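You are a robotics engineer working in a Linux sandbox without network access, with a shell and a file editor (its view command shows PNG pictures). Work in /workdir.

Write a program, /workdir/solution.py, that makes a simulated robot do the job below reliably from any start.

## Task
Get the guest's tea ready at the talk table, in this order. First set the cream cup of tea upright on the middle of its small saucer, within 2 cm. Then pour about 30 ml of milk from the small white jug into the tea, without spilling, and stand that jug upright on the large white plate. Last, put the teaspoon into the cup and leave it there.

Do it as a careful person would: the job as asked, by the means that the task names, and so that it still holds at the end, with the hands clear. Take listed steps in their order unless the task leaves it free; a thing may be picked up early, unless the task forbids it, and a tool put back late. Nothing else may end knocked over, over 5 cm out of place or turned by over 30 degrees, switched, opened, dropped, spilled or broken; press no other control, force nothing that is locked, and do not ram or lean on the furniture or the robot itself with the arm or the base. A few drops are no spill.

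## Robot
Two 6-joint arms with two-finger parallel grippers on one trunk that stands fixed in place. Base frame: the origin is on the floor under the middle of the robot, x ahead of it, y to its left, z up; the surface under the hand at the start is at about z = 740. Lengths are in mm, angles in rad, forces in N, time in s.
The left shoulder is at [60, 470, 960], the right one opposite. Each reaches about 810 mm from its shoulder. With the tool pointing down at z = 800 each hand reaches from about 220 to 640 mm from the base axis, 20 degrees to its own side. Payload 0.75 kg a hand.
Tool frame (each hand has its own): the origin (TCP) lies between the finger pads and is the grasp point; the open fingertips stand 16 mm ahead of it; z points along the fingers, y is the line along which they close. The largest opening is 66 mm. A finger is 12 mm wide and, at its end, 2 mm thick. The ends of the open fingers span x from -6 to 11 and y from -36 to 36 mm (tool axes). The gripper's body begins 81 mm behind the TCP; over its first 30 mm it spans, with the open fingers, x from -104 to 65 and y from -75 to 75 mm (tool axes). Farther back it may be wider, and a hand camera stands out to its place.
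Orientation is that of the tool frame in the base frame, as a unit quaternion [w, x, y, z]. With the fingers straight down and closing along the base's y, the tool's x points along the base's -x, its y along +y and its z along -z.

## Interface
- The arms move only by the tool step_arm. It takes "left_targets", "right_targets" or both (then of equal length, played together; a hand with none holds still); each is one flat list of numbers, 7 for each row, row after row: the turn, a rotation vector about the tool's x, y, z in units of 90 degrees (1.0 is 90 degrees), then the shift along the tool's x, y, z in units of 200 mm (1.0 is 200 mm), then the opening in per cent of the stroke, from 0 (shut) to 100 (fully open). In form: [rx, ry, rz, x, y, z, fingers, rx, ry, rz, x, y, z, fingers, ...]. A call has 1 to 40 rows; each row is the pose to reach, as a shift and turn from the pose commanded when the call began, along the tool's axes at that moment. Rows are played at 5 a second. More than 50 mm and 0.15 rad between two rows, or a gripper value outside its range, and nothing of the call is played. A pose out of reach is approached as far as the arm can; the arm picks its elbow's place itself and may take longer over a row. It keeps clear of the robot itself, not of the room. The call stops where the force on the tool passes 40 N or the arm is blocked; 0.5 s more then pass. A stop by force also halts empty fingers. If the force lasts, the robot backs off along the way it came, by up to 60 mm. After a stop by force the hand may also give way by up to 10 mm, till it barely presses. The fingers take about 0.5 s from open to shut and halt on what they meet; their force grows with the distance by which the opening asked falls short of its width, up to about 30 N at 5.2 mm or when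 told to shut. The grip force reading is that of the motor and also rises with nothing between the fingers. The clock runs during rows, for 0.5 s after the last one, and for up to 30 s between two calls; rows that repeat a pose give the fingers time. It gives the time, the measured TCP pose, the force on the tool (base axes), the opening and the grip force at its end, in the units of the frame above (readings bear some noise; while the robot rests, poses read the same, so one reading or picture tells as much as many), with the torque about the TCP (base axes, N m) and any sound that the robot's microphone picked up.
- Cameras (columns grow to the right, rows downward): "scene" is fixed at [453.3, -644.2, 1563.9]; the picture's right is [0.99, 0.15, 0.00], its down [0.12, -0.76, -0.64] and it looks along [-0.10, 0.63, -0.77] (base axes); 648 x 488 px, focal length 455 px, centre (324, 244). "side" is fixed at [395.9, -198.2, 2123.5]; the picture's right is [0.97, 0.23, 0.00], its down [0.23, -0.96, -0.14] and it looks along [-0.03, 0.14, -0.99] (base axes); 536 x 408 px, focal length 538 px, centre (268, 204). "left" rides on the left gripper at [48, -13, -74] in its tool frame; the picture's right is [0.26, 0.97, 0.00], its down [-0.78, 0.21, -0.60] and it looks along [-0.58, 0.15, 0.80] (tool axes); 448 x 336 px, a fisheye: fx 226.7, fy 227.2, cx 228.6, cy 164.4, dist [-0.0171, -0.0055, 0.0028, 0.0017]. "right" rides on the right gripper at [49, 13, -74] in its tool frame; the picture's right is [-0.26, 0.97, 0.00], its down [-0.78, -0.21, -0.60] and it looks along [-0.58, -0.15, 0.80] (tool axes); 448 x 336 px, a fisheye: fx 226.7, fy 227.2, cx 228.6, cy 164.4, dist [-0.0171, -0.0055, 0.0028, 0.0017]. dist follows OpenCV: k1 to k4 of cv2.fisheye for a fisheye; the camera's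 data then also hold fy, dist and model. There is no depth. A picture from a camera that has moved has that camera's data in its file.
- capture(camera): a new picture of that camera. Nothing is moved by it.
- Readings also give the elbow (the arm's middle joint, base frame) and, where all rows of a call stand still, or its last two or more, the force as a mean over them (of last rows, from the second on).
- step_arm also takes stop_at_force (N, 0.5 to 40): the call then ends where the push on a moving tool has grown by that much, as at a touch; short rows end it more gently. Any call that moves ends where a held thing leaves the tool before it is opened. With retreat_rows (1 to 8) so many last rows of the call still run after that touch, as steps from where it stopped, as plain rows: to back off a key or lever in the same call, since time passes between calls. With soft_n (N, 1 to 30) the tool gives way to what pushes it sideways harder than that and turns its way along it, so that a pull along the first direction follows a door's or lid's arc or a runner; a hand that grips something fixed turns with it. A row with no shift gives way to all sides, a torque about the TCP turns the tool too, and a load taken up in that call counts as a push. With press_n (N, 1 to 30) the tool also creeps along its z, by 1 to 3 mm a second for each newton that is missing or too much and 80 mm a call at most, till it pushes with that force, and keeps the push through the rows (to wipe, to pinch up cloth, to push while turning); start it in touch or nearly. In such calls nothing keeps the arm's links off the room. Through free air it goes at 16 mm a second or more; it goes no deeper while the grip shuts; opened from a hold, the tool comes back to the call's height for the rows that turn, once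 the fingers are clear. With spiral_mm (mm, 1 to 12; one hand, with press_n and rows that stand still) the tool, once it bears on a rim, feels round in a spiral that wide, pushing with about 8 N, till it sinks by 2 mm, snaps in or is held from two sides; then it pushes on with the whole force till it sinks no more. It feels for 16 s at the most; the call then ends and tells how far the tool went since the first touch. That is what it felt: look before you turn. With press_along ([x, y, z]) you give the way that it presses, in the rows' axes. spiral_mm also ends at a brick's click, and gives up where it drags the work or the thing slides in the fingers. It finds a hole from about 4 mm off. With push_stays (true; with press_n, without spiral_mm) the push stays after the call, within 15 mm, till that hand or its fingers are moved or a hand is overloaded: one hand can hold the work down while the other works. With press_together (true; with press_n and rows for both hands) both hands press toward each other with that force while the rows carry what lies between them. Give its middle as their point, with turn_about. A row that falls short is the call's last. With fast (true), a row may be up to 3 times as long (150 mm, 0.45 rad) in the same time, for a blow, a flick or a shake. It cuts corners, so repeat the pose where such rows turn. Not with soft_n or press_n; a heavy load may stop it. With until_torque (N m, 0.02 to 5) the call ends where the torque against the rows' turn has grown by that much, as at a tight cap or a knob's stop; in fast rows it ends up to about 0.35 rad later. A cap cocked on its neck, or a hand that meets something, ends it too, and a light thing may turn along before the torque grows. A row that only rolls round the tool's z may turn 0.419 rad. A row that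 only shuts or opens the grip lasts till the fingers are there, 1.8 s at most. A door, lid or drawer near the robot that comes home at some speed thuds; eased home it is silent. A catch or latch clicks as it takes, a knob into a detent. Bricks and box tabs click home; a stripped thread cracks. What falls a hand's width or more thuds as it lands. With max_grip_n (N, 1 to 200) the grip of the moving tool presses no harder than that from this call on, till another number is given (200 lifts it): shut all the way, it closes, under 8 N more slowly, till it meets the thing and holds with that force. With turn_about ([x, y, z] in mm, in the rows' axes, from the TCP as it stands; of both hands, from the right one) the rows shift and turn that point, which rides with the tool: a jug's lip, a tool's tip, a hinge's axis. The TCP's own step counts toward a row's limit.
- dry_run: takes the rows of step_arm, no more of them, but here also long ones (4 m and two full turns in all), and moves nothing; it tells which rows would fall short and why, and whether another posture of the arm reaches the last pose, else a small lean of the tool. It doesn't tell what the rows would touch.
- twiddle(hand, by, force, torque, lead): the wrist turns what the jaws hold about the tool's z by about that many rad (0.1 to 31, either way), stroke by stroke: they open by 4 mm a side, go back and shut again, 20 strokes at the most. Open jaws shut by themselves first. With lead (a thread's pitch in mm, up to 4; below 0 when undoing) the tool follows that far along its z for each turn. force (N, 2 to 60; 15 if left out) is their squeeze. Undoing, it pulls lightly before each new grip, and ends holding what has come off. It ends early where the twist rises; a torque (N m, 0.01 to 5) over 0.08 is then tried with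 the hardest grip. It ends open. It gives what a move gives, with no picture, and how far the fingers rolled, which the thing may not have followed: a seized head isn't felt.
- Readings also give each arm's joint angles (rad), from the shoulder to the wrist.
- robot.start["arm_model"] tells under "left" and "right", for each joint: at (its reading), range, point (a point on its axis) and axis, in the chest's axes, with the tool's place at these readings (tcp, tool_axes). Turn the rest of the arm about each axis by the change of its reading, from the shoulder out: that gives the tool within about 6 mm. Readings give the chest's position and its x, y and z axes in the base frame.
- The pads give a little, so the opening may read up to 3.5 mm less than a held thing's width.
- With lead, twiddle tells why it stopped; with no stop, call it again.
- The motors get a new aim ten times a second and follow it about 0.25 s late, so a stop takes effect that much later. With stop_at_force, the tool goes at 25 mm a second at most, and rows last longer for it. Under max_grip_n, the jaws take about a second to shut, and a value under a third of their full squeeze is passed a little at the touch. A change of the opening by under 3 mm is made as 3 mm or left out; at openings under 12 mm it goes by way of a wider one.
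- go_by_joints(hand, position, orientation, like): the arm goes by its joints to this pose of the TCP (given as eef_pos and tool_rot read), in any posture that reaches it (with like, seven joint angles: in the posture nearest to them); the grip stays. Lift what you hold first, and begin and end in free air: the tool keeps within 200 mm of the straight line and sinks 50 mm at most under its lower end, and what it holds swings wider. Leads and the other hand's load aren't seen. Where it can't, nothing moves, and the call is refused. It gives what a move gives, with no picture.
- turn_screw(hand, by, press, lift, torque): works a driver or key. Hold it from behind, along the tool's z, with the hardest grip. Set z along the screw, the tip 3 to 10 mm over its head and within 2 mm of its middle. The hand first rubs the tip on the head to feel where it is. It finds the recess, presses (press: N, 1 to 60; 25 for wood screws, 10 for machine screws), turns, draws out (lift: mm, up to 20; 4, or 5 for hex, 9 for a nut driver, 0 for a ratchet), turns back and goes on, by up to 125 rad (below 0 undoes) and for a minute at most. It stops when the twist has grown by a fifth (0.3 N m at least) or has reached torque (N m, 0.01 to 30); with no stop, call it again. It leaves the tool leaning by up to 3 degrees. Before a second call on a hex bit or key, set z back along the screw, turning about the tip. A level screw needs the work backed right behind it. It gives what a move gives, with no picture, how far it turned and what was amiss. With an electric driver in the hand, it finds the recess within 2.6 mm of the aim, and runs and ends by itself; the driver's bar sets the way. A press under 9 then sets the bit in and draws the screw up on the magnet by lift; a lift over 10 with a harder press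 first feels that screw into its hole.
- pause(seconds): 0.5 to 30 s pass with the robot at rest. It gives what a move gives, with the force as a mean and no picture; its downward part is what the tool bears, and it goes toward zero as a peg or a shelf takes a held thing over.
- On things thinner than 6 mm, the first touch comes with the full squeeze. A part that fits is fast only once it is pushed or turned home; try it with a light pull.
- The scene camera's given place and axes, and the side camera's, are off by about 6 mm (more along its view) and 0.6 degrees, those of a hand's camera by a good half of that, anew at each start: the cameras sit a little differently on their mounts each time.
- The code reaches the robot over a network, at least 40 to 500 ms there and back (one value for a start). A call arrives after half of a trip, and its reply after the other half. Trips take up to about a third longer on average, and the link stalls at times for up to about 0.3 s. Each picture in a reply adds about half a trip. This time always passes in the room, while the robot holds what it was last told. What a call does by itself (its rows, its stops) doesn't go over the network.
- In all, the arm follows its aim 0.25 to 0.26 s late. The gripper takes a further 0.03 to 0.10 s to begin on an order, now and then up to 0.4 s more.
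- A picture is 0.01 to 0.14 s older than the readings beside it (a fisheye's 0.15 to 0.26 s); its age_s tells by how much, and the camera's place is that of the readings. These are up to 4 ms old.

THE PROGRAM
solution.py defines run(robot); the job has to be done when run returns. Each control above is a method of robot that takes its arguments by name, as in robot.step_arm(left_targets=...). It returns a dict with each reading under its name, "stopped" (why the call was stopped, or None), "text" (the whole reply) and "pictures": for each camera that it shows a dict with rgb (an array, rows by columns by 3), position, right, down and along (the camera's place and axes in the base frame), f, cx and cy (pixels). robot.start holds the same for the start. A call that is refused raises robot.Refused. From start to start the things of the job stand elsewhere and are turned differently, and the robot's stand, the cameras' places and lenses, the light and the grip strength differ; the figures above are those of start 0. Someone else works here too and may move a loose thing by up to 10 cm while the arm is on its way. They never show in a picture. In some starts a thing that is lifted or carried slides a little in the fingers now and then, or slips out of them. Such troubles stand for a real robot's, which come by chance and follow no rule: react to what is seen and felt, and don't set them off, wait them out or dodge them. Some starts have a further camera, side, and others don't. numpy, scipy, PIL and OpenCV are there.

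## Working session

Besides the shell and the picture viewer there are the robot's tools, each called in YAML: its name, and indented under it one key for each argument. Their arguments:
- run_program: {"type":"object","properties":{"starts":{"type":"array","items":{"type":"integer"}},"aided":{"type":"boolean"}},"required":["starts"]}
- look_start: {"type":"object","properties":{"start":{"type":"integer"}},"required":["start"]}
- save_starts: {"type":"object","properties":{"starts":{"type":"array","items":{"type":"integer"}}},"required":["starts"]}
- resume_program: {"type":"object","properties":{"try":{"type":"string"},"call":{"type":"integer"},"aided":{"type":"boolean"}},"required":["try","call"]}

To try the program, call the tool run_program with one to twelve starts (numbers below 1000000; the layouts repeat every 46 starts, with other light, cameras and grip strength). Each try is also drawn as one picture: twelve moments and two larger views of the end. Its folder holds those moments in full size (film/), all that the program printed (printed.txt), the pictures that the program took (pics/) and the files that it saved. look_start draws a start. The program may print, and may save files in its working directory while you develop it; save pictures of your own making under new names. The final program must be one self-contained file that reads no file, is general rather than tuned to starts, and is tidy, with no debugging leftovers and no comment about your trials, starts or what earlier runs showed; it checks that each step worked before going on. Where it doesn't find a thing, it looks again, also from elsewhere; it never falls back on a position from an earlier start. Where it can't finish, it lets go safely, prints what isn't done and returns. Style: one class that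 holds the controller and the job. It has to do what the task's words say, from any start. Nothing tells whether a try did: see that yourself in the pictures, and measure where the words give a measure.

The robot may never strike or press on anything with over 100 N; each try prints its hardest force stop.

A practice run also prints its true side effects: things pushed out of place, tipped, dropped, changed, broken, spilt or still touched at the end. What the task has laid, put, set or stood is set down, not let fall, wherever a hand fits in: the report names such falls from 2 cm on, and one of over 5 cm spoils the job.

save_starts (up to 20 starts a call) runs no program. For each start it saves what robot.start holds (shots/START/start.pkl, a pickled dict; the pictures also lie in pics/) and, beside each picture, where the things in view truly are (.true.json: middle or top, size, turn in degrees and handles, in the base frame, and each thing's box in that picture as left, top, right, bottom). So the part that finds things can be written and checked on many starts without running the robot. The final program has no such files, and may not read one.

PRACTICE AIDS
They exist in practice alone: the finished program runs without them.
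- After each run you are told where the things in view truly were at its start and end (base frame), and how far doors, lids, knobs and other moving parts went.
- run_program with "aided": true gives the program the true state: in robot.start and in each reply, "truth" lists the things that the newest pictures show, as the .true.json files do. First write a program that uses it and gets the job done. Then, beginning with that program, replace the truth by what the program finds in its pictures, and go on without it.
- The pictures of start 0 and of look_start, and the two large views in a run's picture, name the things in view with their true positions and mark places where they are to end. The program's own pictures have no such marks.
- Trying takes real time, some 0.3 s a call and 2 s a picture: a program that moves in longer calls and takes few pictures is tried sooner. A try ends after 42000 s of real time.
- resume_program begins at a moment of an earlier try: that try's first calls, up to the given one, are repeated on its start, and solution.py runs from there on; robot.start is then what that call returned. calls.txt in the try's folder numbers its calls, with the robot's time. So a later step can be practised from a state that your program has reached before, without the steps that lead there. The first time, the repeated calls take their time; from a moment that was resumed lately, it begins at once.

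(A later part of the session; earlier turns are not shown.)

View /workdir/dev/m3.png

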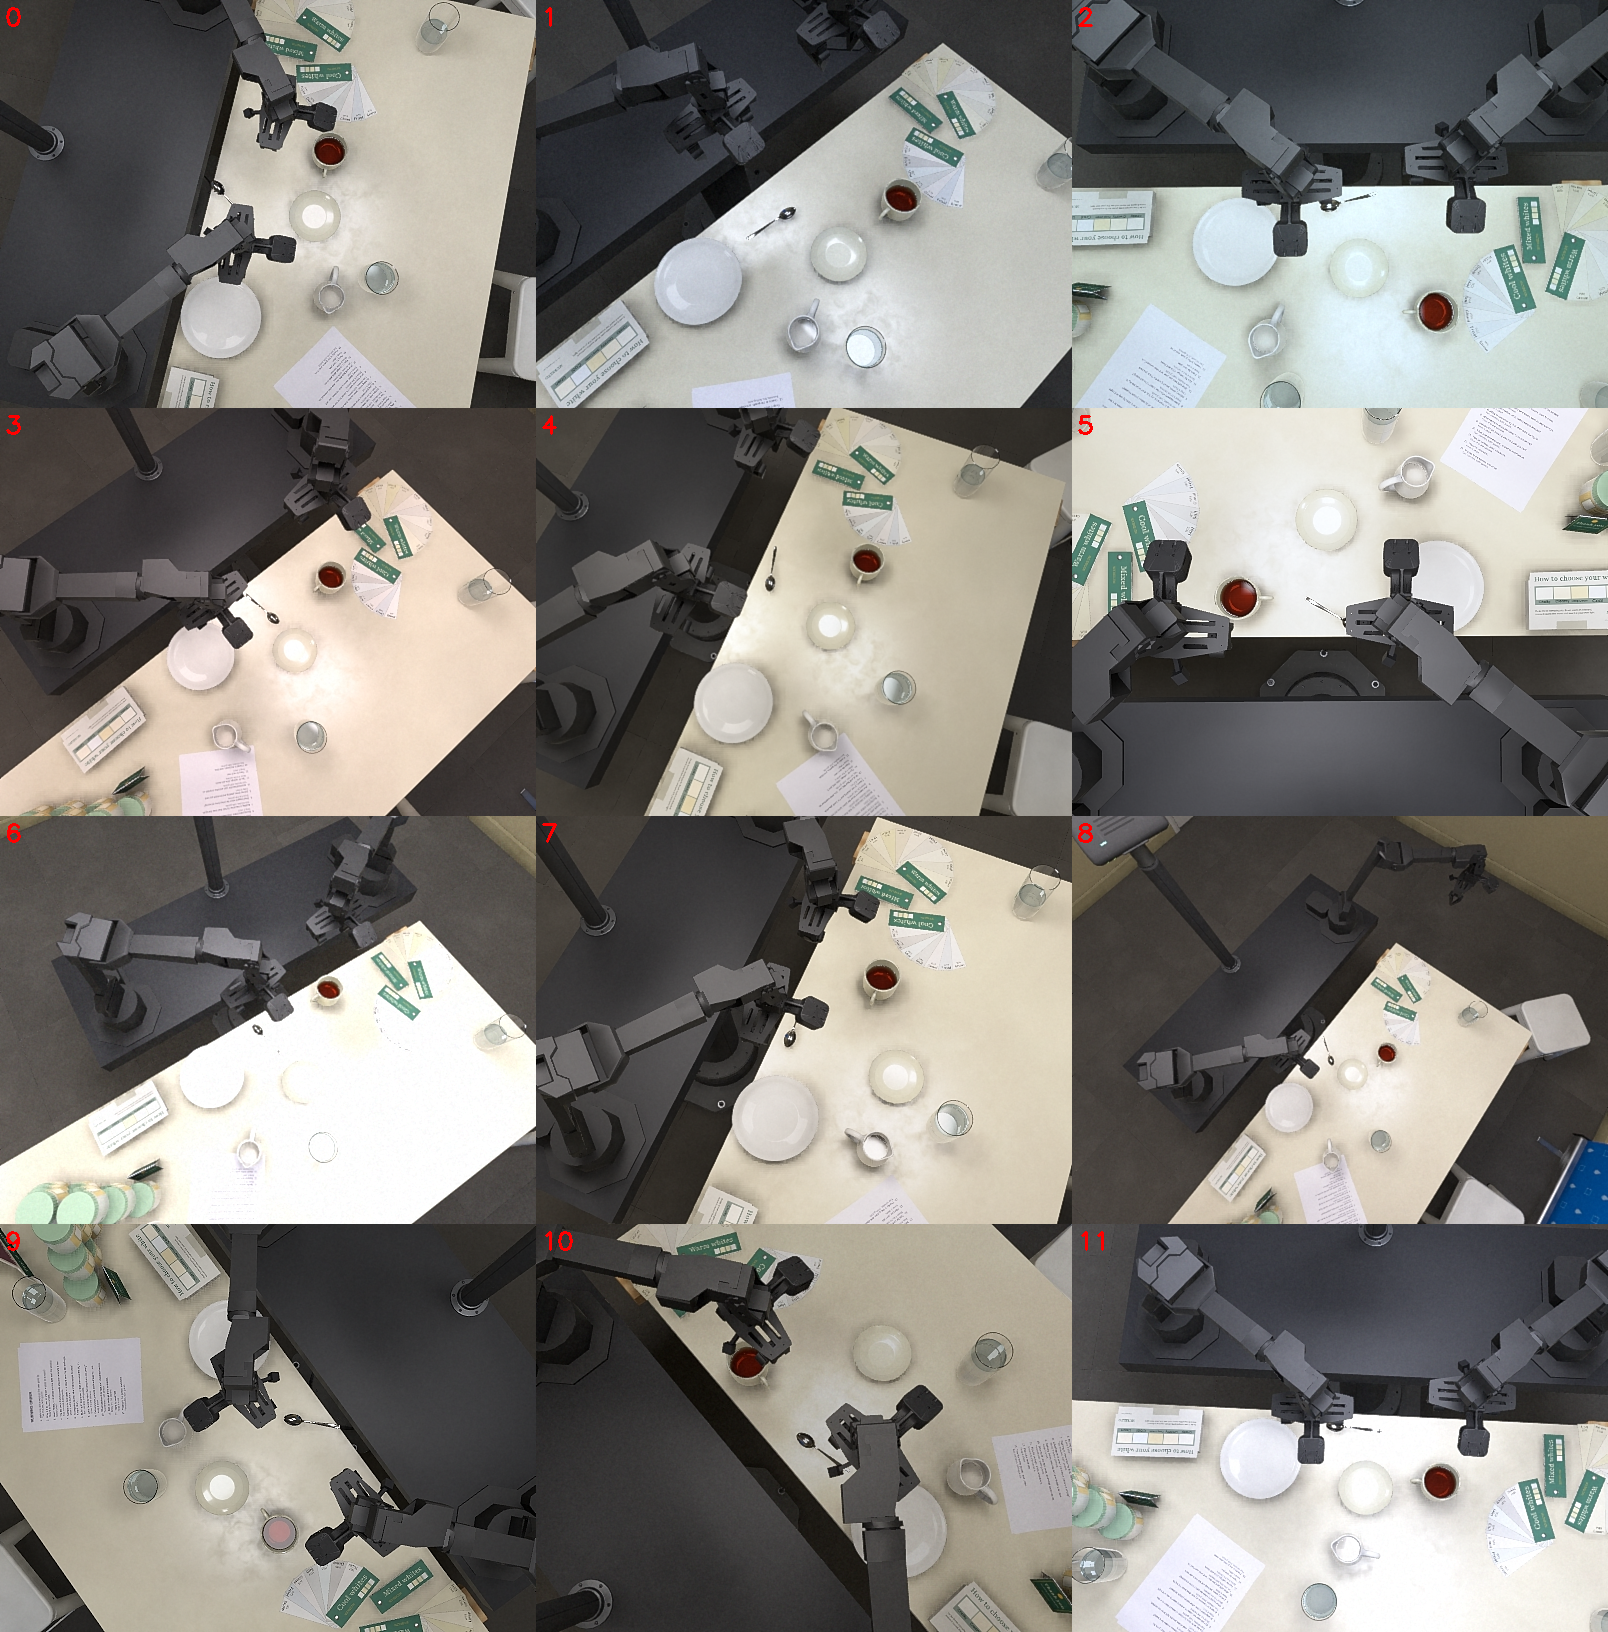

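View /workdir/dev/m4.png

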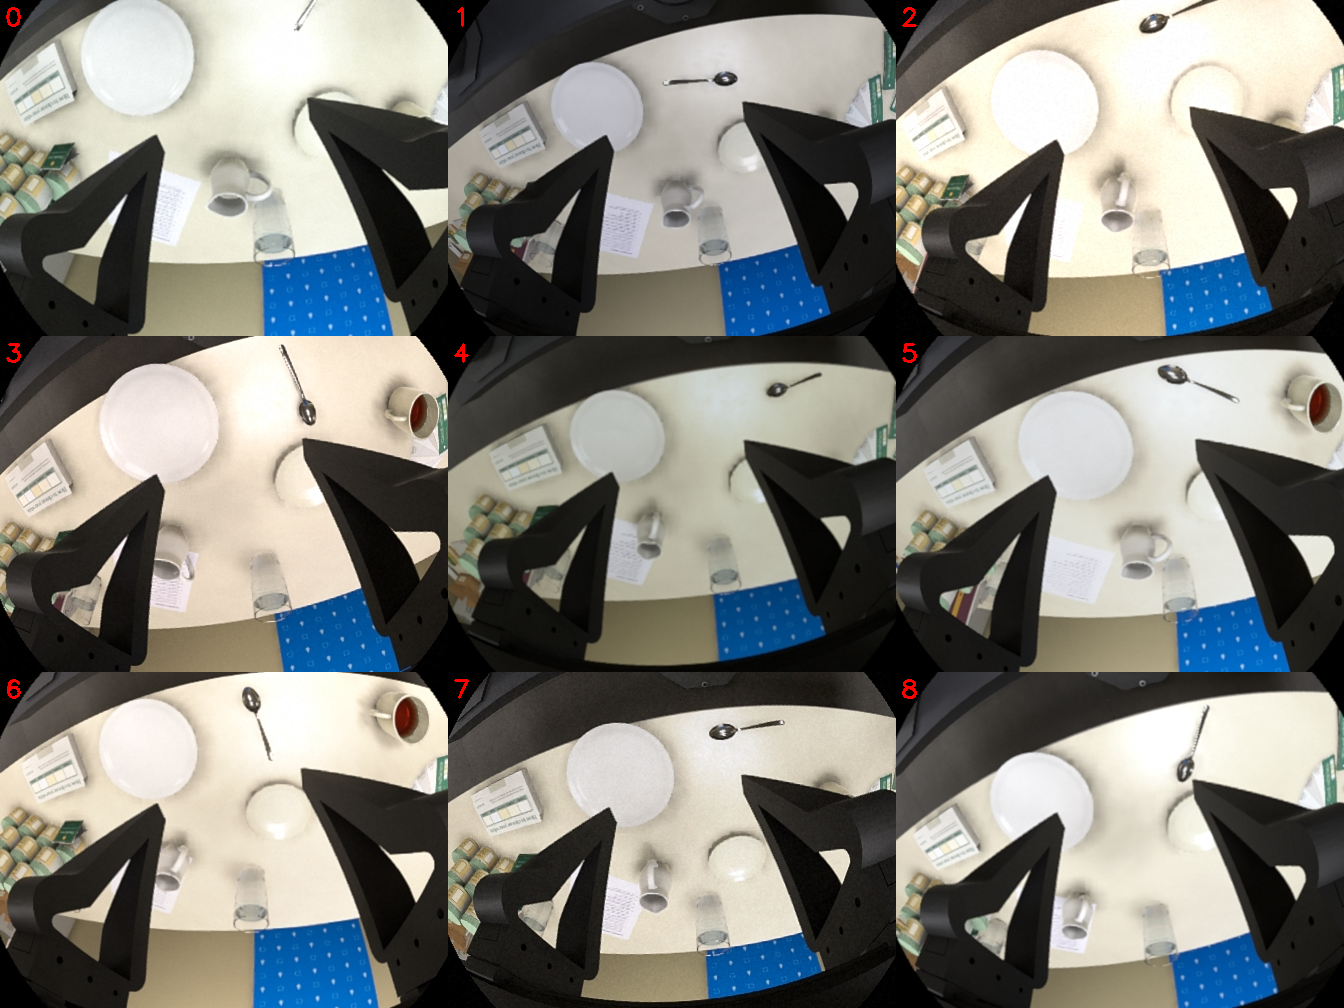

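```bash
cd /workdir; cat > solution.py <<'E'
import numpy as np, pickle, time, os
from scipy.spatial.transform import Rotation as Rot
def q2R(q): return Rot.from_quat([q[1],q[2],q[3],q[0]]).as_matrix()
def R2q(R):
    q=Rot.from_matrix(R).as_quat(); return [float(q[3]),float(q[0]),float(q[1]),float(q[2])]
def run(robot):
    print(os.getcwd(), [a for a in dir(robot) if not a.startswith('_')])
    log=[]
    s=robot.start
    print(s.keys())
    r=robot.step_arm(right_targets=[0,0,0,0,0,-0.1,100, 0,0,0,0,0,-0.2,100])
    print(r['text']); print(r.keys(), r['pictures'].keys()); log.append(r)
    r=robot.capture(camera='right'); print(r['text']); print(r.keys()); log.append(r)
    r=robot.dry_run(right_targets=[0,0,0,-2,0,0,100,0,0.5,0,-4,0,0,100]); print(r['text']); print(r.keys())
    r=robot.pause(seconds=1); print(r['text'])
    D=np.array([[-1,0,0],[0,1,0],[0,0,-1.]])
    r=robot.go_by_joints(hand='right',position=[450,-200,980],orientation=R2q(D)); print(r['text'])
    r=robot.capture(camera='right'); log.append(r)
    r=robot.go_by_joints(hand='left',position=[440,130,900],orientation=R2q(D)); print(r['text'])
    r=robot.capture(camera='left'); log.append(r)
    r=robot.step_arm(left_targets=[0,0,0,0,0,0,0]); print(r['text']); log.append(r)
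    r=robot.capture(camera='scene'); log.append(r)
    pickle.dump(log,open('log.pkl','wb'))
E
```

```text
(no output)
```

run_program:
  starts: [0]
  aided: true

```text
start 0: the program ran to its end; ended at 8 s after 10 calls; force stops 0; side effects: none; picture: runs/003_start0/film.png
truly, at the start (base frame, mm): tea cup middle [474.0, 136.0, 777.0], turned -90.0 degrees; saucer middle [475.0, -15.0, 751.0], turned 10.0 degrees; milk jug middle [550.0, -186.0, 790.0], turned 90.0 degrees; side plate middle [303.0, -314.0, 750.0], turned -90.0 degrees; teaspoon middle [254.0, -26.0, 747.0], turned 145.0 degrees; mist colour leaf middle [450.0, 328.0, 742.0], turned to 0.0 degrees (shut 0.0, open 360.0); dove colour leaf middle [436.0, 338.0, 742.0], turned to 0.0 degrees (shut 0.0, open 360.0); salt colour leaf middle [466.0, 323.0, 742.0], turned to 0.0 degrees (shut 0.0, open 360.0); paper colour leaf middle [424.0, 351.0, 743.0], turned to 0.0 degrees (shut 0.0, open 360.0); cloud colour leaf middle [484.0, 322.0, 741.0], turned to 0.0 degrees (shut 0.0, open 360.0); cool whites fan deck cover middle [417.0, 368.0, 743.0], turned to 0.0 degrees (shut 0.0, open 360.0); cool whites fan deck middle [417.0, 368.0, 743.0], turned -165.0 degrees; frost colour leaf middle [500.0, 326.0, 741.0], turned to -0.0 degrees (shut 0.0, open 360.0); tall glass middle [646.0, -136.0, 815.0], turned -90.0 degrees; snow colour leaf middle [515.0, 335.0, 741.0], turned to -0.0 degrees (shut 0.0, open 360.0); salt colour leaf middle [307.0, 414.0, 747.0], turned to 0.0 degrees (shut 0.0, open 360.0)
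truly, at the end (base frame, mm): tea cup middle [474.0, 136.0, 777.0], turned -90.0 degrees; saucer middle [475.0, -15.0, 751.0], turned 10.0 degrees; milk jug middle [550.0, -186.0, 790.0], turned 90.0 degrees; side plate middle [303.0, -314.0, 750.0], turned -90.0 degrees; teaspoon middle [254.0, -26.0, 747.0], turned 145.0 degrees; salt colour leaf middle [466.0, 323.0, 742.0], turned to 0.0 degrees (shut 0.0, open 360.0); cloud colour leaf middle [484.0, 322.0, 741.0], turned to 0.0 degrees (shut 0.0, open 360.0); mist colour leaf middle [450.0, 328.0, 742.0], turned to 0.0 degrees (shut 0.0, open 360.0); frost colour leaf middle [500.0, 326.0, 741.0], turned to -0.0 degrees (shut 0.0, open 360.0); dove colour leaf middle [436.0, 338.0, 742.0], turned to 0.0 degrees (shut 0.0, open 360.0); snow colour leaf middle [515.0, 335.0, 741.0], turned to -0.0 degrees (shut 0.0, open 360.0); paper colour leaf middle [424.0, 351.0, 743.0], turned to 0.0 degrees (shut 0.0, open 360.0); tall glass middle [646.0, -136.0, 815.0], turned -90.0 degrees; cool whites fan deck cover middle [417.0, 368.0, 743.0], turned to 0.0 degrees (shut 0.0, open 360.0); cool whites fan deck middle [417.0, 368.0, 743.0], turned -165.0 degrees; salt colour leaf middle [307.0, 414.0, 747.0], turned to 0.0 degrees (shut 0.0, open 360.0)
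truly, parts that move: mist colour leaf turns from 0 (shut) to 360 (open) degrees: 0 at the start, 0 to 0 on the way, 0 at the end; dove colour leaf turns from 0 (shut) to 360 (open) degrees: 0 at the start, 0 to 0 on the way, 0 at the end; salt colour leaf turns from 0 (shut) to 360 (open) degrees: 0 at the start, 0 to 0 on the way, 0 at the end; paper colour leaf turns from 0 (shut) to 360 (open) degrees: 0 at the start, 0 to 0 on the way, 0 at the end; cloud colour leaf turns from 0 (shut) to 360 (open) degrees: 0 at the start, 0 to 0 on the way, 0 at the end; cool whites fan deck cover turns from 0 (shut) to 360 (open) degrees: 0 at the start, 0 to 0 on the way, 0 at the end; frost colour leaf turns from 0 (shut) to 360 (open) degrees: -0 at the start, -0 to -0 on the way, -0 at the end; snow colour leaf turns from 0 (shut) to 360 (open) degrees: -0 at the start, -0 to -0 on the way, -0 at the end
85, 0.185, 0.0, 1.349, 0.002, 1.625, 0.883]
right_elbow: [132.0, -381.9, 1243.8]
chest position: [0.0, 0.0, 959.9]
chest axes: [[1.0, 0.0, 0.0], [0.0, 1.0, 0.0], [0.0, 0.0, 1.0]]
time_s: 4.3
left_eef_pos: [333.9, 118.6, 1018.3]
left_tool_rot: [-0.004, 0.001, 1.0, 0.006]
left_contact_force: [-1.9, 2.2, -0.7]
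left_ft_torque: [-0.13, -0.16, 0.01]
left_grip_width: 65.9
left_finger_force: 0.0
left_joint angles: [0.909, 0.311, 0.0, 1.29, 0.0, 1.555, 0.906]
left_elbow: [151.0, 352.9, 1227.0]
right_eef_pos: [444.2, -200.8, 974.2]
right_tool_rot: [-0.008, -0.001, 1.0, -0.007]
right_contact_force: [-16.9, -11.2, -4.1]
right_ft_torque: [-0.12, 0.28, -0.04]
right_grip_width: 65.9
right_finger_force: 0.1
right_joint angles: [0.611, 0.415, 0.0, 1.278, -0.002, 1.471, 0.609]
right_elbow: [204.0, -368.8, 1210.0]
chest position: [0.0, 0.0, 959.9]
chest axes: [[1.0, 0.0, 0.0], [0.0, 1.0, 0.0], [0.0, 0.0, 1.0]]
time_s: 5.7
left_eef_pos: [434.1, 133.3, 894.1]
left_tool_rot: [-0.007, 0.001, 1.0, 0.007]
left_contact_force: [-15.5, 14.5, -1.0]
left_ft_torque: [0.28, 0.27, 0.01]
left_grip_width: 65.9
left_finger_force: 0.0
left_joint angles: [0.733, 0.599, 0.0, 1.243, 0.0, 1.319, 0.731]
left_elbow: [222.1, 324.0, 1174.0]
right_eef_pos: [446.3, -201.0, 973.9]
right_tool_rot: [-0.007, -0.001, 1.0, -0.006]
right_contact_force: [-16.5, -10.2, -4.3]
right_ft_torque: [-0.11, 0.22, -0.03]
right_grip_width: 65.9
right_finger_force: 0.0
right_joint angles: [0.609, 0.421, 0.0, 1.272, -0.002, 1.47, 0.606]
right_elbow: [205.1, -369.0, 1210.0]
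chest position: [0.0, 0.0, 959.9]
chest axes: [[1.0, 0.0, 0.0], [0.0, 1.0, 0.0], [0.0, 0.0, 1.0]]
time_s: 7.2
left_eef_pos: [436.8, 131.2, 893.8]
left_tool_rot: [-0.008, 0.001, 1.0, 0.005]
left_contact_force: [-16.4, 16.4, -2.8]
left_mean force: [-17.7, 15.12, -2.14]
left_ft_torque: [-0.34, -0.27, 0.05]
left_grip_width: 0.0
left_finger_force: 23.6
left_joint angles: [0.731, 0.611, 0.0, 1.223, 0.002, 1.326, 0.73]
left_elbow: [223.9, 322.1, 1172.0]
right_eef_pos: [446.7, -200.9, 974.1]
right_tool_rot: [-0.007, -0.001, 1.0, -0.005]
right_contact_force: [-13.9, -8.9, -2.4]
right_mean force: [-14.35, -9.43, -2.9]
right_ft_torque: [-0.13, 0.16, -0.03]
right_grip_width: 65.9
right_finger_force: 0.0
right_joint angles: [0.609, 0.421, 0.0, 1.271, -0.002, 1.47, 0.606]
right_elbow: [205.1, -369.0, 1210.0]
left joints allow a turn about the tool's z of: [3.665, -2.269]
chest position: [0.0, 0.0, 959.9]
chest axes: [[1.0, 0.0, 0.0], [0.0, 1.0, 0.0], [0.0, 0.0, 1.0]]
```

```bash
cd /workdir/runs/003_start0; ls -R . | head -50; grep -v -E "chest|elbow|finger_force|grip_width" printed.txt | head -70; cat calls.txt
```

```text
.:
calls.txt
film
film.png
log.pkl
pics
printed.txt
solution.py

./film:
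00_0s.png
01_0s.png
02_6s.png
03_6s.png
04_6s.png
05_6s.png
06_7s.png
07_7s.png
08_7s.png
09_7s.png
10_8s.png
11_8s.png

./pics:
000_left.json
000_left.png
000_right.json
000_right.png
000_scene.json
000_scene.png
000_side.json
000_side.png
002_right.json
002_right.png
006_right.json
006_right.png
009_left.json
009_left.png
011_scene.json
011_scene.png
/workdir/runs/003_start0 ['Refused', 'start']
time_s: 1.0
left_eef_pos: [333.9, 118.5, 1018.3]
left_tool_rot: [-0.004, 0.001, 1.0, 0.006]
left_contact_force: [-1.0, 1.1, -1.2]
left_ft_torque: [-0.2, -0.19, -0.02]
left_joint angles: [0.909, 0.311, 0.0, 1.29, 0.0, 1.553, 0.906]
right_eef_pos: [319.0, -152.7, 1054.2]
right_tool_rot: [-0.007, 0.0, 1.0, -0.007]
right_contact_force: [-6.8, -8.7, -9.6]
right_ft_torque: [0.2, -0.21, -0.02]
right_joint angles: [0.885, 0.185, 0.0, 1.354, 0.002, 1.623, 0.883]
right joints allow a turn about the tool's z of: [2.094, -3.84]
taken
dict_keys(['stopped', 'text', 'taken', 'truth', 'pictures'])
right hand would fall short: row 1, 2 (row 1: the arm is stretched; short by 240.0 mm and 0.0 rad; no clear posture reaches the last pose from here)
dict_keys(['stopped', 'text', 'right hand would fall short', 'truth', 'pictures'])
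time_s: 3.1
left_eef_pos: [333.9, 118.5, 1018.3]
left_tool_rot: [-0.004, 0.001, 1.0, 0.006]
left_contact_force: [-1.3, 1.6, -0.5]
left_mean force: [-1.3, 1.69, -1.36]
left_ft_torque: [-0.15, -0.19, 0.03]
left_joint angles: [0.909, 0.311, 0.0, 1.29, 0.0, 1.555, 0.906]
right_eef_pos: [319.1, -152.5, 1055.3]
right_tool_rot: [-0.006, 0.0, 1.0, -0.006]
right_contact_force: [-6.3, -7.6, -7.6]
right_mean force: [-6.47, -8.55, -8.81]
right_ft_torque: [0.21, -0.26, -0.02]
right_joint angles: [0.885, 0.185, 0.0, 1.349, 0.002, 1.625, 0.883]
time_s: 4.3
left_eef_pos: [333.9, 118.6, 1018.3]
left_tool_rot: [-0.004, 0.001, 1.0, 0.006]
left_contact_force: [-1.9, 2.2, -0.7]
left_ft_torque: [-0.13, -0.16, 0.01]
left_joint angles: [0.909, 0.311, 0.0, 1.29, 0.0, 1.555, 0.906]
right_eef_pos: [444.2, -200.8, 974.2]
right_tool_rot: [-0.008, -0.001, 1.0, -0.007]
right_contact_force: [-16.9, -11.2, -4.1]
right_ft_torque: [-0.12, 0.28, -0.04]
right_joint angles: [0.611, 0.415, 0.0, 1.278, -0.002, 1.471, 0.609]
time_s: 5.7
left_eef_pos: [434.1, 133.3, 894.1]
left_tool_rot: [-0.007, 0.001, 1.0, 0.007]
left_contact_force: [-15.5, 14.5, -1.0]
left_ft_torque: [0.28, 0.27, 0.01]
left_joint angles: [0.733, 0.599, 0.0, 1.243, 0.0, 1.319, 0.731]
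right_eef_pos: [446.3, -201.0, 973.9]
right_tool_rot: [-0.007, -0.001, 1.0, -0.006]
right_contact_force: [-16.5, -10.2, -4.3]
right_ft_torque: [-0.11, 0.22, -0.03]
right_joint angles: [0.609, 0.421, 0.0, 1.272, -0.002, 1.47, 0.606]
time_s: 7.2
left_eef_pos: [436.8, 131.2, 893.8]
left_tool_rot: [-0.008, 0.001, 1.0, 0.005]
left_contact_force: [-16.4, 16.4, -2.8]
left_mean force: [-17.7, 15.12, -2.14]
left_ft_torque: [-0.34, -0.27, 0.05]
left_joint angles: [0.731, 0.611, 0.0, 1.223, 0.002, 1.326, 0.73]
right_eef_pos: [446.7, -200.9, 974.1]
right_tool_rot: [-0.007, -0.001, 1.0, -0.005]
right_contact_force: [-13.9, -8.9, -2.4]
right_mean force: [-14.35, -9.43, -2.9]
right_ft_torque: [-0.13, 0.16, -0.03]
right_joint angles: [0.609, 0.421, 0.0, 1.271, -0.002, 1.47, 0.606]
left joints allow a turn about the tool's z of: [3.665, -2.269]
1 1.0 s step_arm
2 1.2 s capture
3 1.4 s dry_run
4 3.1 s pause
5 4.3 s go_by_joints
6 4.4 s capture
7 5.7 s go_by_joints
8 5.9 s capture
9 7.2 s step_arm
10 7.4 s capture
```

```bash
cd /workdir/runs/003_start0; python3 -c "
import pickle,cv2,numpy as np
L=pickle.load(open('log.pkl','rb'))
for r in L: print(list(r.keys()), list(r['pictures']), len(r.get('truth',[])))
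print([t for t in L[3]['truth'] if t['name']=='tea cup'])
a=[cv2.resize(cv2.imread('pics/'+n),None,fx=2,fy=2,interpolation=cv2.INTER_CUBIC) for n in ['006_right.png','009_left.png']]
cv2.imwrite('/workdir/dev/v.png',np.hstack(a))
"; head -c 1500 printed.txt
```

```text
['stopped', 'text', 'time_s', 'left_eef_pos', 'left_tool_rot', 'left_contact_force', 'left_ft_torque', 'left_grip_width', 'left_finger_force', 'left_joint angles', 'left_elbow', 'right_eef_pos', 'right_tool_rot', 'right_contact_force', 'right_ft_torque', 'right_grip_width', 'right_finger_force', 'right_joint angles', 'right_elbow', "right joints allow a turn about the tool's z of", 'chest position', 'chest axes', 'truth', 'pictures'] [] 16
['stopped', 'text', 'taken', 'truth', 'pictures'] ['right'] 16
['stopped', 'text', 'taken', 'truth', 'pictures'] ['right'] 16
['stopped', 'text', 'taken', 'truth', 'pictures'] ['left'] 16
['stopped', 'text', 'time_s', 'left_eef_pos', 'left_tool_rot', 'left_contact_force', 'left_mean force', 'left_ft_torque', 'left_grip_width', 'left_finger_force', 'left_joint angles', 'left_elbow', 'right_eef_pos', 'right_tool_rot', 'right_contact_force', 'right_mean force', 'right_ft_torque', 'right_grip_width', 'right_finger_force', 'right_joint angles', 'right_elbow', "left joints allow a turn about the tool's z of", 'chest position', 'chest axes', 'truth', 'pictures'] [] 16
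['stopped', 'text', 'taken', 'truth', 'pictures'] ['scene'] 16
[{'name': 'tea cup', 'centre': [474.0, 136.0, 777.0], 'size': [117.0, 87.0, 73.0], 'yaw': -90.0, 'tilt': 0, 'foot_top_z': [740.0, 813.0]}]
/workdir/runs/003_start0 ['Refused', 'start']
dict_keys(['stopped', 'text', 'time_s', 'left_eef_pos', 'left_tool_rot', 'left_contact_force', 'left_ft_torque', 'left_grip_width', 'left_finger_force', 'left_joint angles', 'left_elbow', 'right_eef_pos', 'right_tool_rot', 'right_contact_force', 'right_ft_torque', 'right_grip_width', 'right_finger_force', 'right_joint angles', 'right_elbow', 'chest position', 'chest axes', 'truth', 'pictures', 'arm_model'])
time_s: 1.0
left_eef_pos: [333.9, 118.5, 1018.3]
left_tool_rot: [-0.004, 0.001, 1.0, 0.006]
left_contact_force: [-1.0, 1.1, -1.2]
left_ft_torque: [-0.2, -0.19, -0.02]
left_grip_width: 65.9
left_finger_force: 0.1
left_joint angles: [0.909, 0.311, 0.0, 1.29, 0.0, 1.553, 0.906]
left_elbow: [151.0, 352.9, 1227.0]
right_eef_pos: [319.0, -152.7, 1054.2]
right_tool_rot: [-0.007, 0.0, 1.0, -0.007]
right_contact_force: [-6.8, -8.7, -9.6]
right_ft_torque: [0.2, -0.21, -0.02]
right_grip_width: 65.9
right_finger_force: 0.0
right_joint angles: [0.885, 0.185, 0.0, 1.354, 0.002, 1.623, 0.883]
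right_elbow: [132.0, -381.9, 1243.8]
right joints allow a turn about the tool's z of: [2.094, -3.84]
chest position: [0.0, 0.0, 959.9]
chest axes: [[1.0, 0.0, 0.0], [0.0, 1.0, 0.0], [0.0, 0.0, 1.0]]
dict_keys(['stopped', 'text', 'time_s', 'left_eef_pos', 'left_tool_rot', 'left_contact_force', 'left_ft_torque', 'left_grip_width', 'left_finger_force', 'left_joint angles', 'left_elbow', 'right_eef_pos', 'right_tool_rot', 'right_contact_force', 'right_ft_tor
```

View /workdir/dev/v.png

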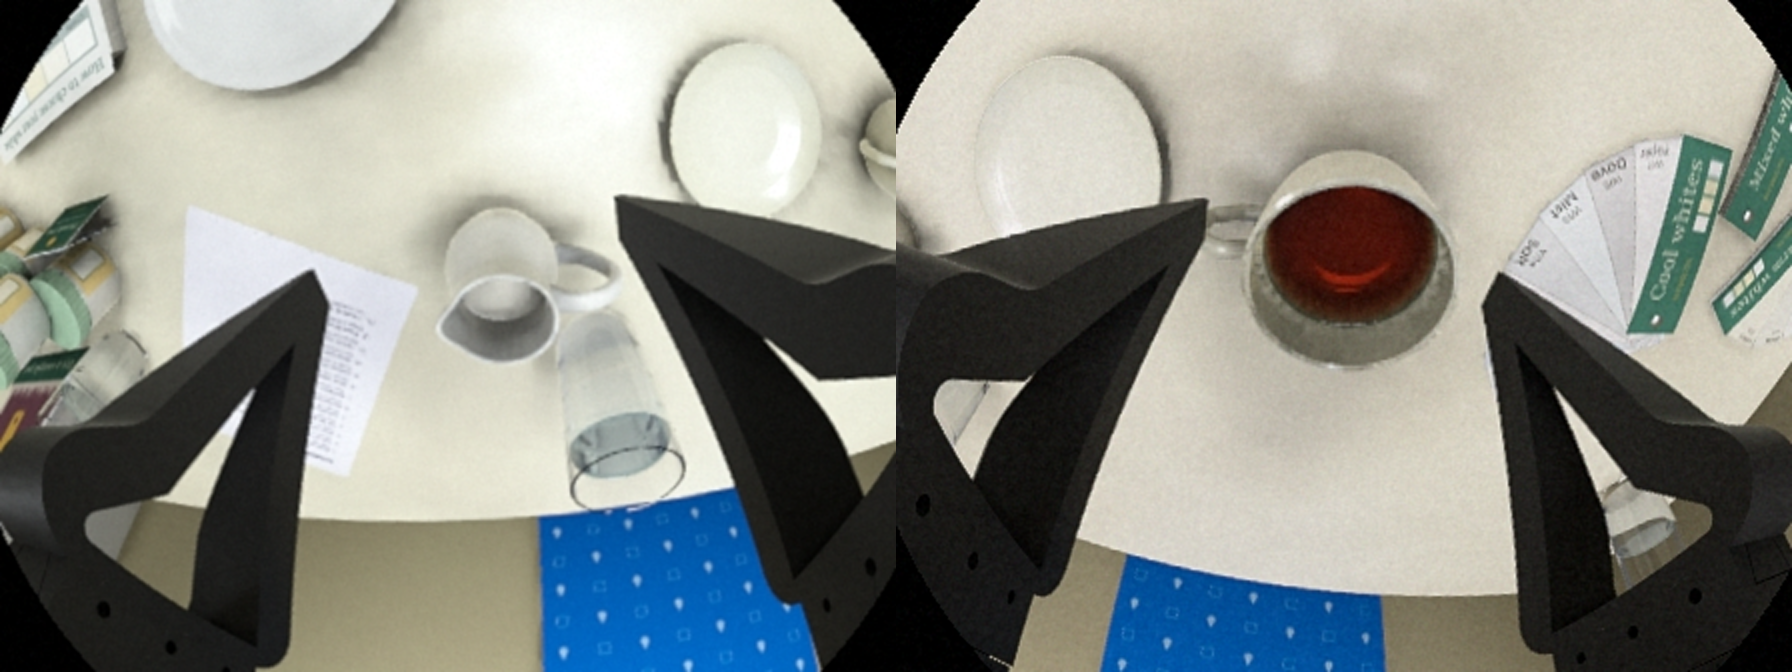

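View /workdir/runs/003_start0/film.png

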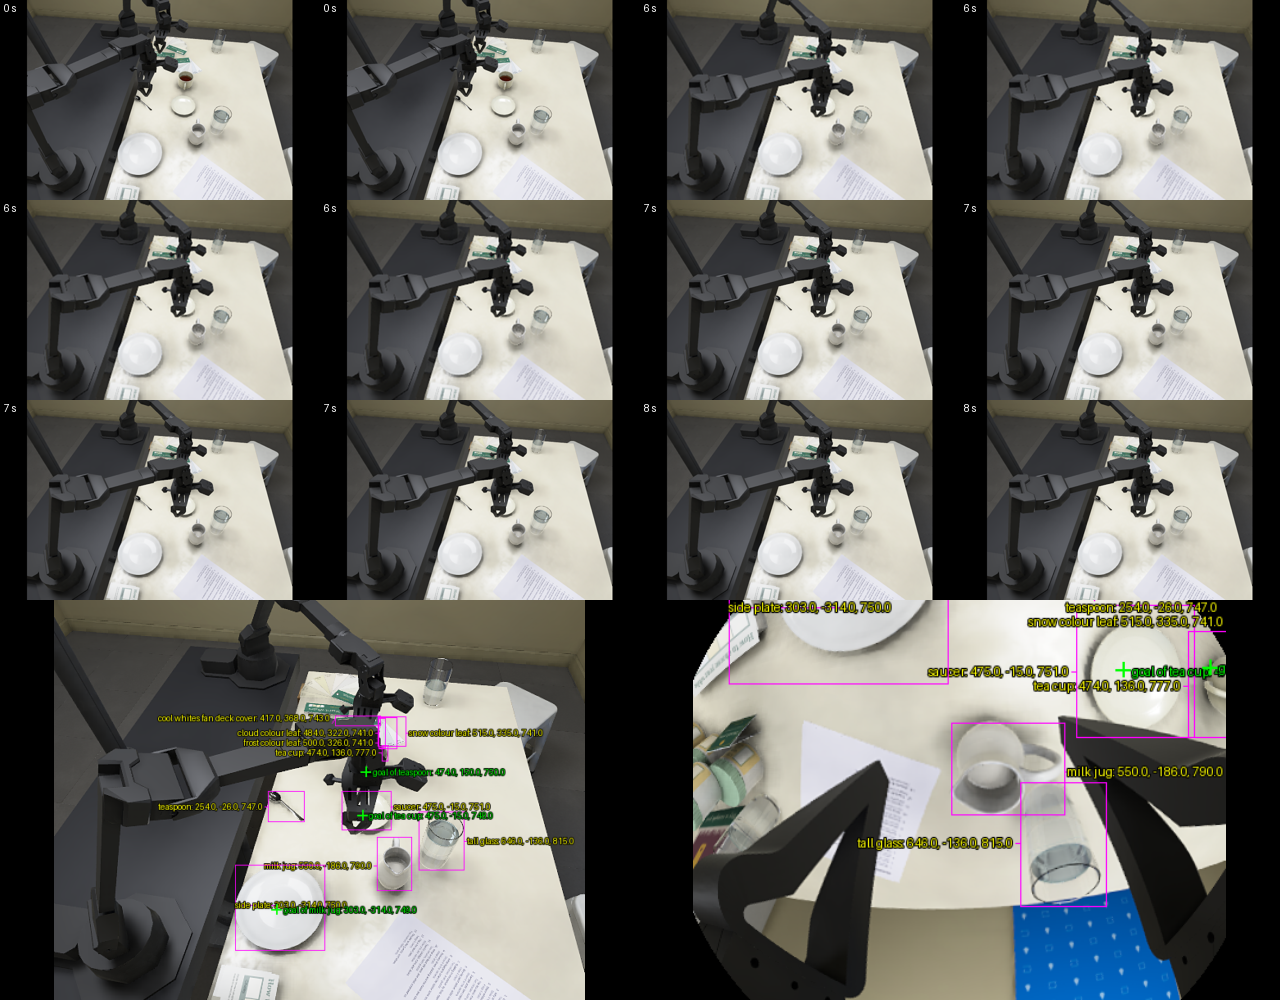

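```bash
cd /workdir
cat > dev/core.py <<'E'
import numpy as np, cv2, pickle
from scipy.spatial.transform import Rotation as Rot
def rot(v): return cv2.Rodrigues(np.asarray(v,float))[0]
def rvec(R): return Rot.from_matrix(R).as_rotvec()
def pose(R,p):
    T=np.eye(4); T[:3,:3]=R; T[:3,3]=p; return T
def inv(T): return pose(T[:3,:3].T,-T[:3,:3].T@T[:3,3])
def q2R(q): return Rot.from_quat([q[1],q[2],q[3],q[0]]).as_matrix()
def R2q(R):
    q=Rot.from_matrix(R).as_quat(); return [float(q[3]),float(q[0]),float(q[1]),float(q[2])]
def toolR(az,pitch,roll=0):
    "az: heading of the fingers, pitch: below horizontal (deg)"
    a,p=np.radians([az,pitch])
    z=np.array([np.cos(a)*np.cos(p),np.sin(a)*np.cos(p),-np.sin(p)]); y=np.array([-np.sin(a),np.cos(a),0])
    return np.c_[np.cross(y,z),y,z]@rot([0,0,np.radians(roll)])
def campose(p):
    R=np.c_[p['right'],p['down'],p['along']]; u,_,v=np.linalg.svd(R); return pose(u@v,p['position'])
def project(p,T,X):
    c=(np.asarray(X,float)-T[:3,3])@T[:3,:3]
    if 'dist' in p:
        r=np.hypot(c[...,0],c[...,1])+1e-9; th=np.arctan2(r,c[...,2]); k=p['dist']; t2=th*th
        s=th*(1+t2*(k[0]+t2*(k[1]+t2*(k[2]+t2*k[3]))))/r
        return np.stack([p['cx']+p['f']*s*c[...,0],p['cy']+p['fy']*s*c[...,1]],-1)
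    z=np.maximum(c[...,2],1e-3)
    return np.stack([p['cx']+p['f']*c[...,0]/z,p['cy']+p['f']*c[...,1]/z],-1)
def rays(p,T,uv):
    uv=np.asarray(uv,float); x=(uv[...,0]-p['cx'])/p['f']; y=(uv[...,1]-p['cy'])/p.get('fy',p['f'])
    if 'dist' in p:
        d=np.hypot(x,y)+1e-9; th=d.copy(); k=p['dist']
        for _ in range(8):
            t2=th*th; th=d/(1+t2*(k[0]+t2*(k[1]+t2*(k[2]+t2*k[3]))))
        c=np.stack([x/d*np.sin(th),y/d*np.sin(th),np.cos(th)],-1)
    else:
        c=np.stack([x,y,np.ones_like(x)],-1); c/=np.linalg.norm(c,axis=-1,keepdims=True)
    return c@T[:3,:3].T
class Bot:
    def __init__(s,robot):
        s.robot=robot; s.last=robot.start; s.log=[]
        s.cmd={h:s.read(h) for h in('left','right')}; s.grip={h:100. for h in s.cmd}
        s.log.append(dict(kind='start',r=robot.start))
    def read(s,h): return pose(q2R(s.last[h+'_tool_rot']),s.last[h+'_eef_pos'])
    def play(s,h,Ts,grip=None,**kw):
        if grip is not None: s.grip[h]=grip
        for i in range(0,len(Ts),40):
            B=inv(s.cmd[h]); rows=[]
            for T in Ts[i:i+40]:
                D=B@T; rows+=list(rvec(D[:3,:3])/(np.pi/2))+list(D[:3,3]/200)+[s.grip[h]]
            s.last=s.robot.step_arm(**{h+'_targets':[float(x) for x in rows]},**kw)
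            s.cmd[h]=Ts[i:i+40][-1]
            s.log.append(dict(kind='move',h=h,cmd=s.cmd[h],r=s.last))
            if s.last['stopped']:
                print('stopped',s.last['stopped']); s.cmd[h]=s.read(h); return False
        return True
    def move(s,h,T,v=30,w=0.12,hold=0,grip=None,**kw):
        A=s.cmd[h]; dr=rvec(A[:3,:3].T@T[:3,:3]); dp=T[:3,3]-A[:3,3]
        n=int(np.ceil(1.57*max(np.linalg.norm(dp)/v,np.linalg.norm(dr)/w,0.1)))
        u=(1-np.cos(np.pi*np.arange(1,n+1)/n))/2
        return s.play(h,[pose(A[:3,:3]@rot(dr*t),A[:3,3]+dp*t) for t in u]+[T]*hold,grip,**kw)
    def jump(s,h,T,**kw):
        s.last=s.robot.go_by_joints(hand=h,position=[float(x) for x in T[:3,3]],orientation=R2q(T[:3,:3]),**kw); s.cmd[h]=T
        s.log.append(dict(kind='move',h=h,cmd=T,r=s.last))
    def snap(s,c,tag=''):
        r=s.robot.capture(camera=c); s.log.append(dict(kind='pic',cam=c,tag=tag,pic=r['pictures'][c],truth=r.get('truth'),r=s.last,cmd=dict(s.cmd))); return r['pictures'][c]
    def pause(s,t=0.5):
        s.last=s.robot.pause(seconds=t)
    def save(s): pickle.dump(s.log,open('log.pkl','wb'))
    def truth(s,n):
        for e in s.log[::-1]:
            for t in (e.get('truth') or e['r'].get('truth') or []):
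                if t['name']==n: return t
E
cat > dev/e1.py <<'E'
def run(robot):
    b=Bot(robot)
    try:
        J=np.array([550,-203.,0]); C=np.array([474,151.,0]); S=np.array([254,-26.,0])
        b.jump('left',pose(toolR(-20,90),[330,330,1000])); b.jump('right',pose(toolR(20,90),[330,-330,1000])); b.pause()
        b.snap('scene');b.snap('side'); b.snap('left'); b.snap('right')
        def view(h,P,az,pitch,d,z,tag):
            R=toolR(az,pitch); a=np.radians(az)
            T=pose(R,P+[-d*np.cos(a),-d*np.sin(a),z])
            b.move(h,T,hold=3); b.snap(h,tag); print(tag,np.round(b.read(h)[:3,3]-T[:3,3],1),np.round(np.degrees(rvec(b.read(h)[:3,:3]@R.T)),1),b.last[h+'_joint angles'])
        for a in [(20,90,120,950),(20,100,60,930),(20,90,60,890),(10,70,70,860),(0,60,80,820),(0,50,70,800),(0,50,120,800),(30,55,75,810),(60,60,75,820),(75,65,80,830),(75,90,60,900)]:
            view('right',J,*a,'jug%s'%(a,))
        b.move('right',pose(toolR(20,90),[330,-330,1000]))
        for a in [(-20,90,80,950),(-20,100,40,900),(-10,80,70,850),(0,60,80,810),(0,50,80,795),(-45,55,80,800),(-70,70,80,830),(-70,90,50,900)]:
            view('left',C,*a,'cup%s'%(a,))
        for a in [(-35,90,30,900),(-35,90,30,820),(-70,70,50,790),(-115,60,50,785),(-115,90,30,830)]:
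            view('left',S,*a,'spoon%s'%(a,))
    finally: b.save()
E
cat dev/core.py dev/e1.py > solution.py
```

```text
(no output)
```

run_program:
  starts: [0]
  aided: true

```text
start 0: the program ran to its end; ended at 68 s after 56 calls; force stops 1, the hardest at 40 N; side effects: saucer was pushed out of place; something was spilt; picture: runs/004_start0/film.png
truly, at the start (base frame, mm): tea cup middle [474.0, 136.0, 777.0], turned -90.0 degrees; saucer middle [475.0, -15.0, 751.0], turned 10.0 degrees; milk jug middle [550.0, -186.0, 790.0], turned 90.0 degrees; side plate middle [303.0, -314.0, 750.0], turned -90.0 degrees; teaspoon middle [254.0, -26.0, 747.0], turned 145.0 degrees; mist colour leaf middle [450.0, 328.0, 742.0], turned to 0.0 degrees (shut 0.0, open 360.0); dove colour leaf middle [436.0, 338.0, 742.0], turned to 0.0 degrees (shut 0.0, open 360.0); salt colour leaf middle [466.0, 323.0, 742.0], turned to 0.0 degrees (shut 0.0, open 360.0); paper colour leaf middle [424.0, 351.0, 743.0], turned to 0.0 degrees (shut 0.0, open 360.0); cloud colour leaf middle [484.0, 322.0, 741.0], turned to 0.0 degrees (shut 0.0, open 360.0); cool whites fan deck cover middle [417.0, 368.0, 743.0], turned to 0.0 degrees (shut 0.0, open 360.0); cool whites fan deck middle [417.0, 368.0, 743.0], turned -165.0 degrees; frost colour leaf middle [500.0, 326.0, 741.0], turned to -0.0 degrees (shut 0.0, open 360.0); tall glass middle [646.0, -136.0, 815.0], turned -90.0 degrees; snow colour leaf middle [515.0, 335.0, 741.0], turned to -0.0 degrees (shut 0.0, open 360.0); salt colour leaf middle [307.0, 414.0, 747.0], turned to 0.0 degrees (shut 0.0, open 360.0)
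truly, at the end (base frame, mm): tea cup middle [421.0, 39.0, 778.0], turned -49.0 degrees; saucer middle [492.0, -31.0, 751.0], turned 45.0 degrees; milk jug middle [550.0, -186.0, 790.0], turned 90.0 degrees; side plate middle [303.0, -314.0, 750.0], turned -90.0 degrees; teaspoon middle [254.0, -26.0, 747.0], turned 145.0 degrees; flyer middle [273.0, -563.0, 760.0], its own corners [[222.0, -457.0, 760.0], [219.0, -667.0, 760.0], [324.0, -669.0, 760.0], [327.0, -459.0, 760.0]], 100% lying open; flyer middle [285.0, -566.0, 760.0], its own corners [[230.0, -462.0, 760.0], [235.0, -672.0, 760.0], [340.0, -670.0, 760.0], [335.0, -460.0, 760.0]], 100% lying open; banded flyer bundle middle [267.0, -562.0, 750.0], turned -90.0 degrees; mist colour leaf middle [450.0, 328.0, 742.0], turned to 0.0 degrees (shut 0.0, open 360.0); dove colour leaf middle [436.0, 338.0, 742.0], turned to 0.0 degrees (shut 0.0, open 360.0); salt colour leaf middle [466.0, 323.0, 742.0], turned to 0.0 degrees (shut 0.0, open 360.0); thank you card middle [440.0, -579.0, 777.0], turned -97.0 degrees; paper colour leaf middle [424.0, 351.0, 743.0], turned to 0.0 degrees (shut 0.0, open 360.0); cloud colour leaf middle [484.0, 322.0, 741.0], turned to 0.0 degrees (shut 0.0, open 360.0); frost colour leaf middle [500.0, 326.0, 741.0], turned to -0.0 degrees (shut 0.0, open 360.0); cool whites fan deck cover middle [417.0, 368.0, 743.0], turned to 0.0 degrees (shut 0.0, open 360.0)
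truly, parts that move: mist colour leaf turns from 0 (shut) to 360 (open) degrees: 0 at the start, 0 to 0 on the way, 0 at the end; dove colour leaf turns from 0 (shut) to 360 (open) degrees: 0 at the start, 0 to 0 on the way, 0 at the end; salt colour leaf turns from 0 (shut) to 360 (open) degrees: 0 at the start, 0 to 0 on the way, 0 at the end; paper colour leaf turns from 0 (shut) to 360 (open) degrees: 0 at the start, 0 to 0 on the way, 0 at the end; cloud colour leaf turns from 0 (shut) to 360 (open) degrees: 0 at the start, 0 to 0 on the way, 0 at the end; cool whites fan deck cover turns from 0 (shut) to 360 (open) degrees: 0 at the start, 0 to 0 on the way, 0 at the end; frost colour leaf turns from 0 (shut) to 360 (open) degrees: -0 at the start, -0 to -0 on the way, -0 at the end; snow colour leaf turns from 0 (shut) to 360 (open) degrees: -0 at the start, -0 to -0 on the way, -0 at the end
90) [ -2.5  -2.2 -21.1] [-1.4  2.6  0.1] [0.515, 0.621, 0.0, 1.292, 0.002, 1.279, 0.162]
jug(10, 70, 70, 860) [ -2.6  -3.2 -18.8] [-1.5  2.2  0. ] [0.599, 0.463, 0.0, 1.714, -0.22, 0.703, 0.569]
jug(0, 60, 80, 820) [0.8 0.6 0. ] [0.1 0.3 0. ] [0.709, 0.48, 0.0, 1.843, -0.703, 0.517, 1.274]
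jug(0, 50, 70, 800) [ 1.  -0.6 -0.4] [-0.1  0.  -0.3] [0.74, 0.546, 0.0, 1.911, -1.306, 0.469, 1.887]
jug(0, 50, 120, 800) [ -3.2  -4.  -14.9] [-1.3  1.4 -0. ] [0.833, 0.508, 0.0, 2.061, -1.398, 0.501, 2.075]
jug(30, 55, 75, 810) [-14.7  -2.3 -21.4] [-1.6  1.5 -1.7] [0.515, 0.466, 0.0, 2.061, -0.499, 0.045, 0.51]
jug(60, 60, 75, 820) [-10.6   1.8  -7.5] [-0.2  0.3 -2.1] [0.298, 0.49, 0.0, 1.855, 0.731, 0.508, -1.311]
jug(75, 65, 80, 830) [-9.9  1.1 -7.3] [-0.4  0.4 -2.2] [0.251, 0.557, 0.0, 1.653, 0.531, 0.778, -1.375]
jug(75, 90, 60, 900) [-8.5 -1.1 -6.7] [-0.2  0.3 -2. ] [0.421, 0.616, 0.0, 1.216, -0.002, 1.318, -0.853]
cup(-20, 90, 80, 950) [-2.2  3.9 -6.1] [0.4 0.4 0.2] [0.709, 0.339, 0.0, 1.501, -0.002, 1.314, 0.361]
cup(-20, 100, 40, 900) [-3.4  1.1 -6.9] [ 0.5  0.4 -0.2] [0.663, 0.637, 0.0, 1.192, 0.052, 1.492, 0.302]
cup(-10, 80, 70, 850) [ -4.1   5.2 -20.2] [1.9 2.1 0. ] [0.766, 0.475, 0.0, 1.707, -0.124, 0.869, 0.665]
cup(0, 60, 80, 810) [ 1.   0.9 -0.1] [ 0.2 -0.   0.2] [0.935, 0.471, 0.0, 1.909, -0.81, 0.592, 1.585]
cup(0, 50, 80, 795) [ 1.  -0.6 -0.9] [-0.1  0.2  0.1] [0.995, 0.529, 0.0, 1.977, -1.251, 0.599, 2.063]
cup(-45, 55, 80, 800) [ -9.   -7.9 -16.2] [1.1 0.6 8.1] [0.667, 0.426, 0.0, 2.185, -2.876, 0.059, 2.89]
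cup(-70, 70, 80, 830) [-39.5 -26.2 -46.5] [-10.7  -8.3  32. ] [0.665, 0.424, 0.0, 2.185, -2.972, 0.051, 2.974]
cup(-70, 90, 50, 900) [-45.6  -0.5 -65.1] [-15.2  -8.5  32.1] [0.641, 0.349, 0.0, 1.932, -3.065, -0.564, 3.065]
spoon(-35, 90, 30, 900) [182.5 205.4 -63.4] [-12.1 -12.5  -2.8] [0.641, 0.347, 0.0, 1.929, -3.056, -0.567, 3.058]
spoon(-35, 90, 30, 820) [205.9 186.9 -41.4] [-12.9 -13.7  -2.5] [0.642, 0.543, 0.0, 1.845, -3.037, -0.431, 3.042]
spoon(-70, 70, 50, 790) [214.4 158.8 -25.9] [-15.6 -14.9  -3.1] [0.494, 0.602, 0.0, 2.0, -1.347, -0.367, 0.637]
stopped stopped in row 6 (left hand): the force on the tool passed its limit at 40 N (the readings are from after the stop); the commanded pose is now the measured one
spoon(-115, 60, 50, 785) [178.4 155.5 -20.2] [-11.8  -8.5  31.3] [0.454, 0.635, 0.0, 1.929, -1.613, -0.485, 0.703]
spoon(-115, 90, 30, 830) [ 29.5  30.3 -11.5] [-7.1  0.8  4.3] [1.049, 0.609, 0.0, 1.504, -3.054, -0.925, 2.208]
```

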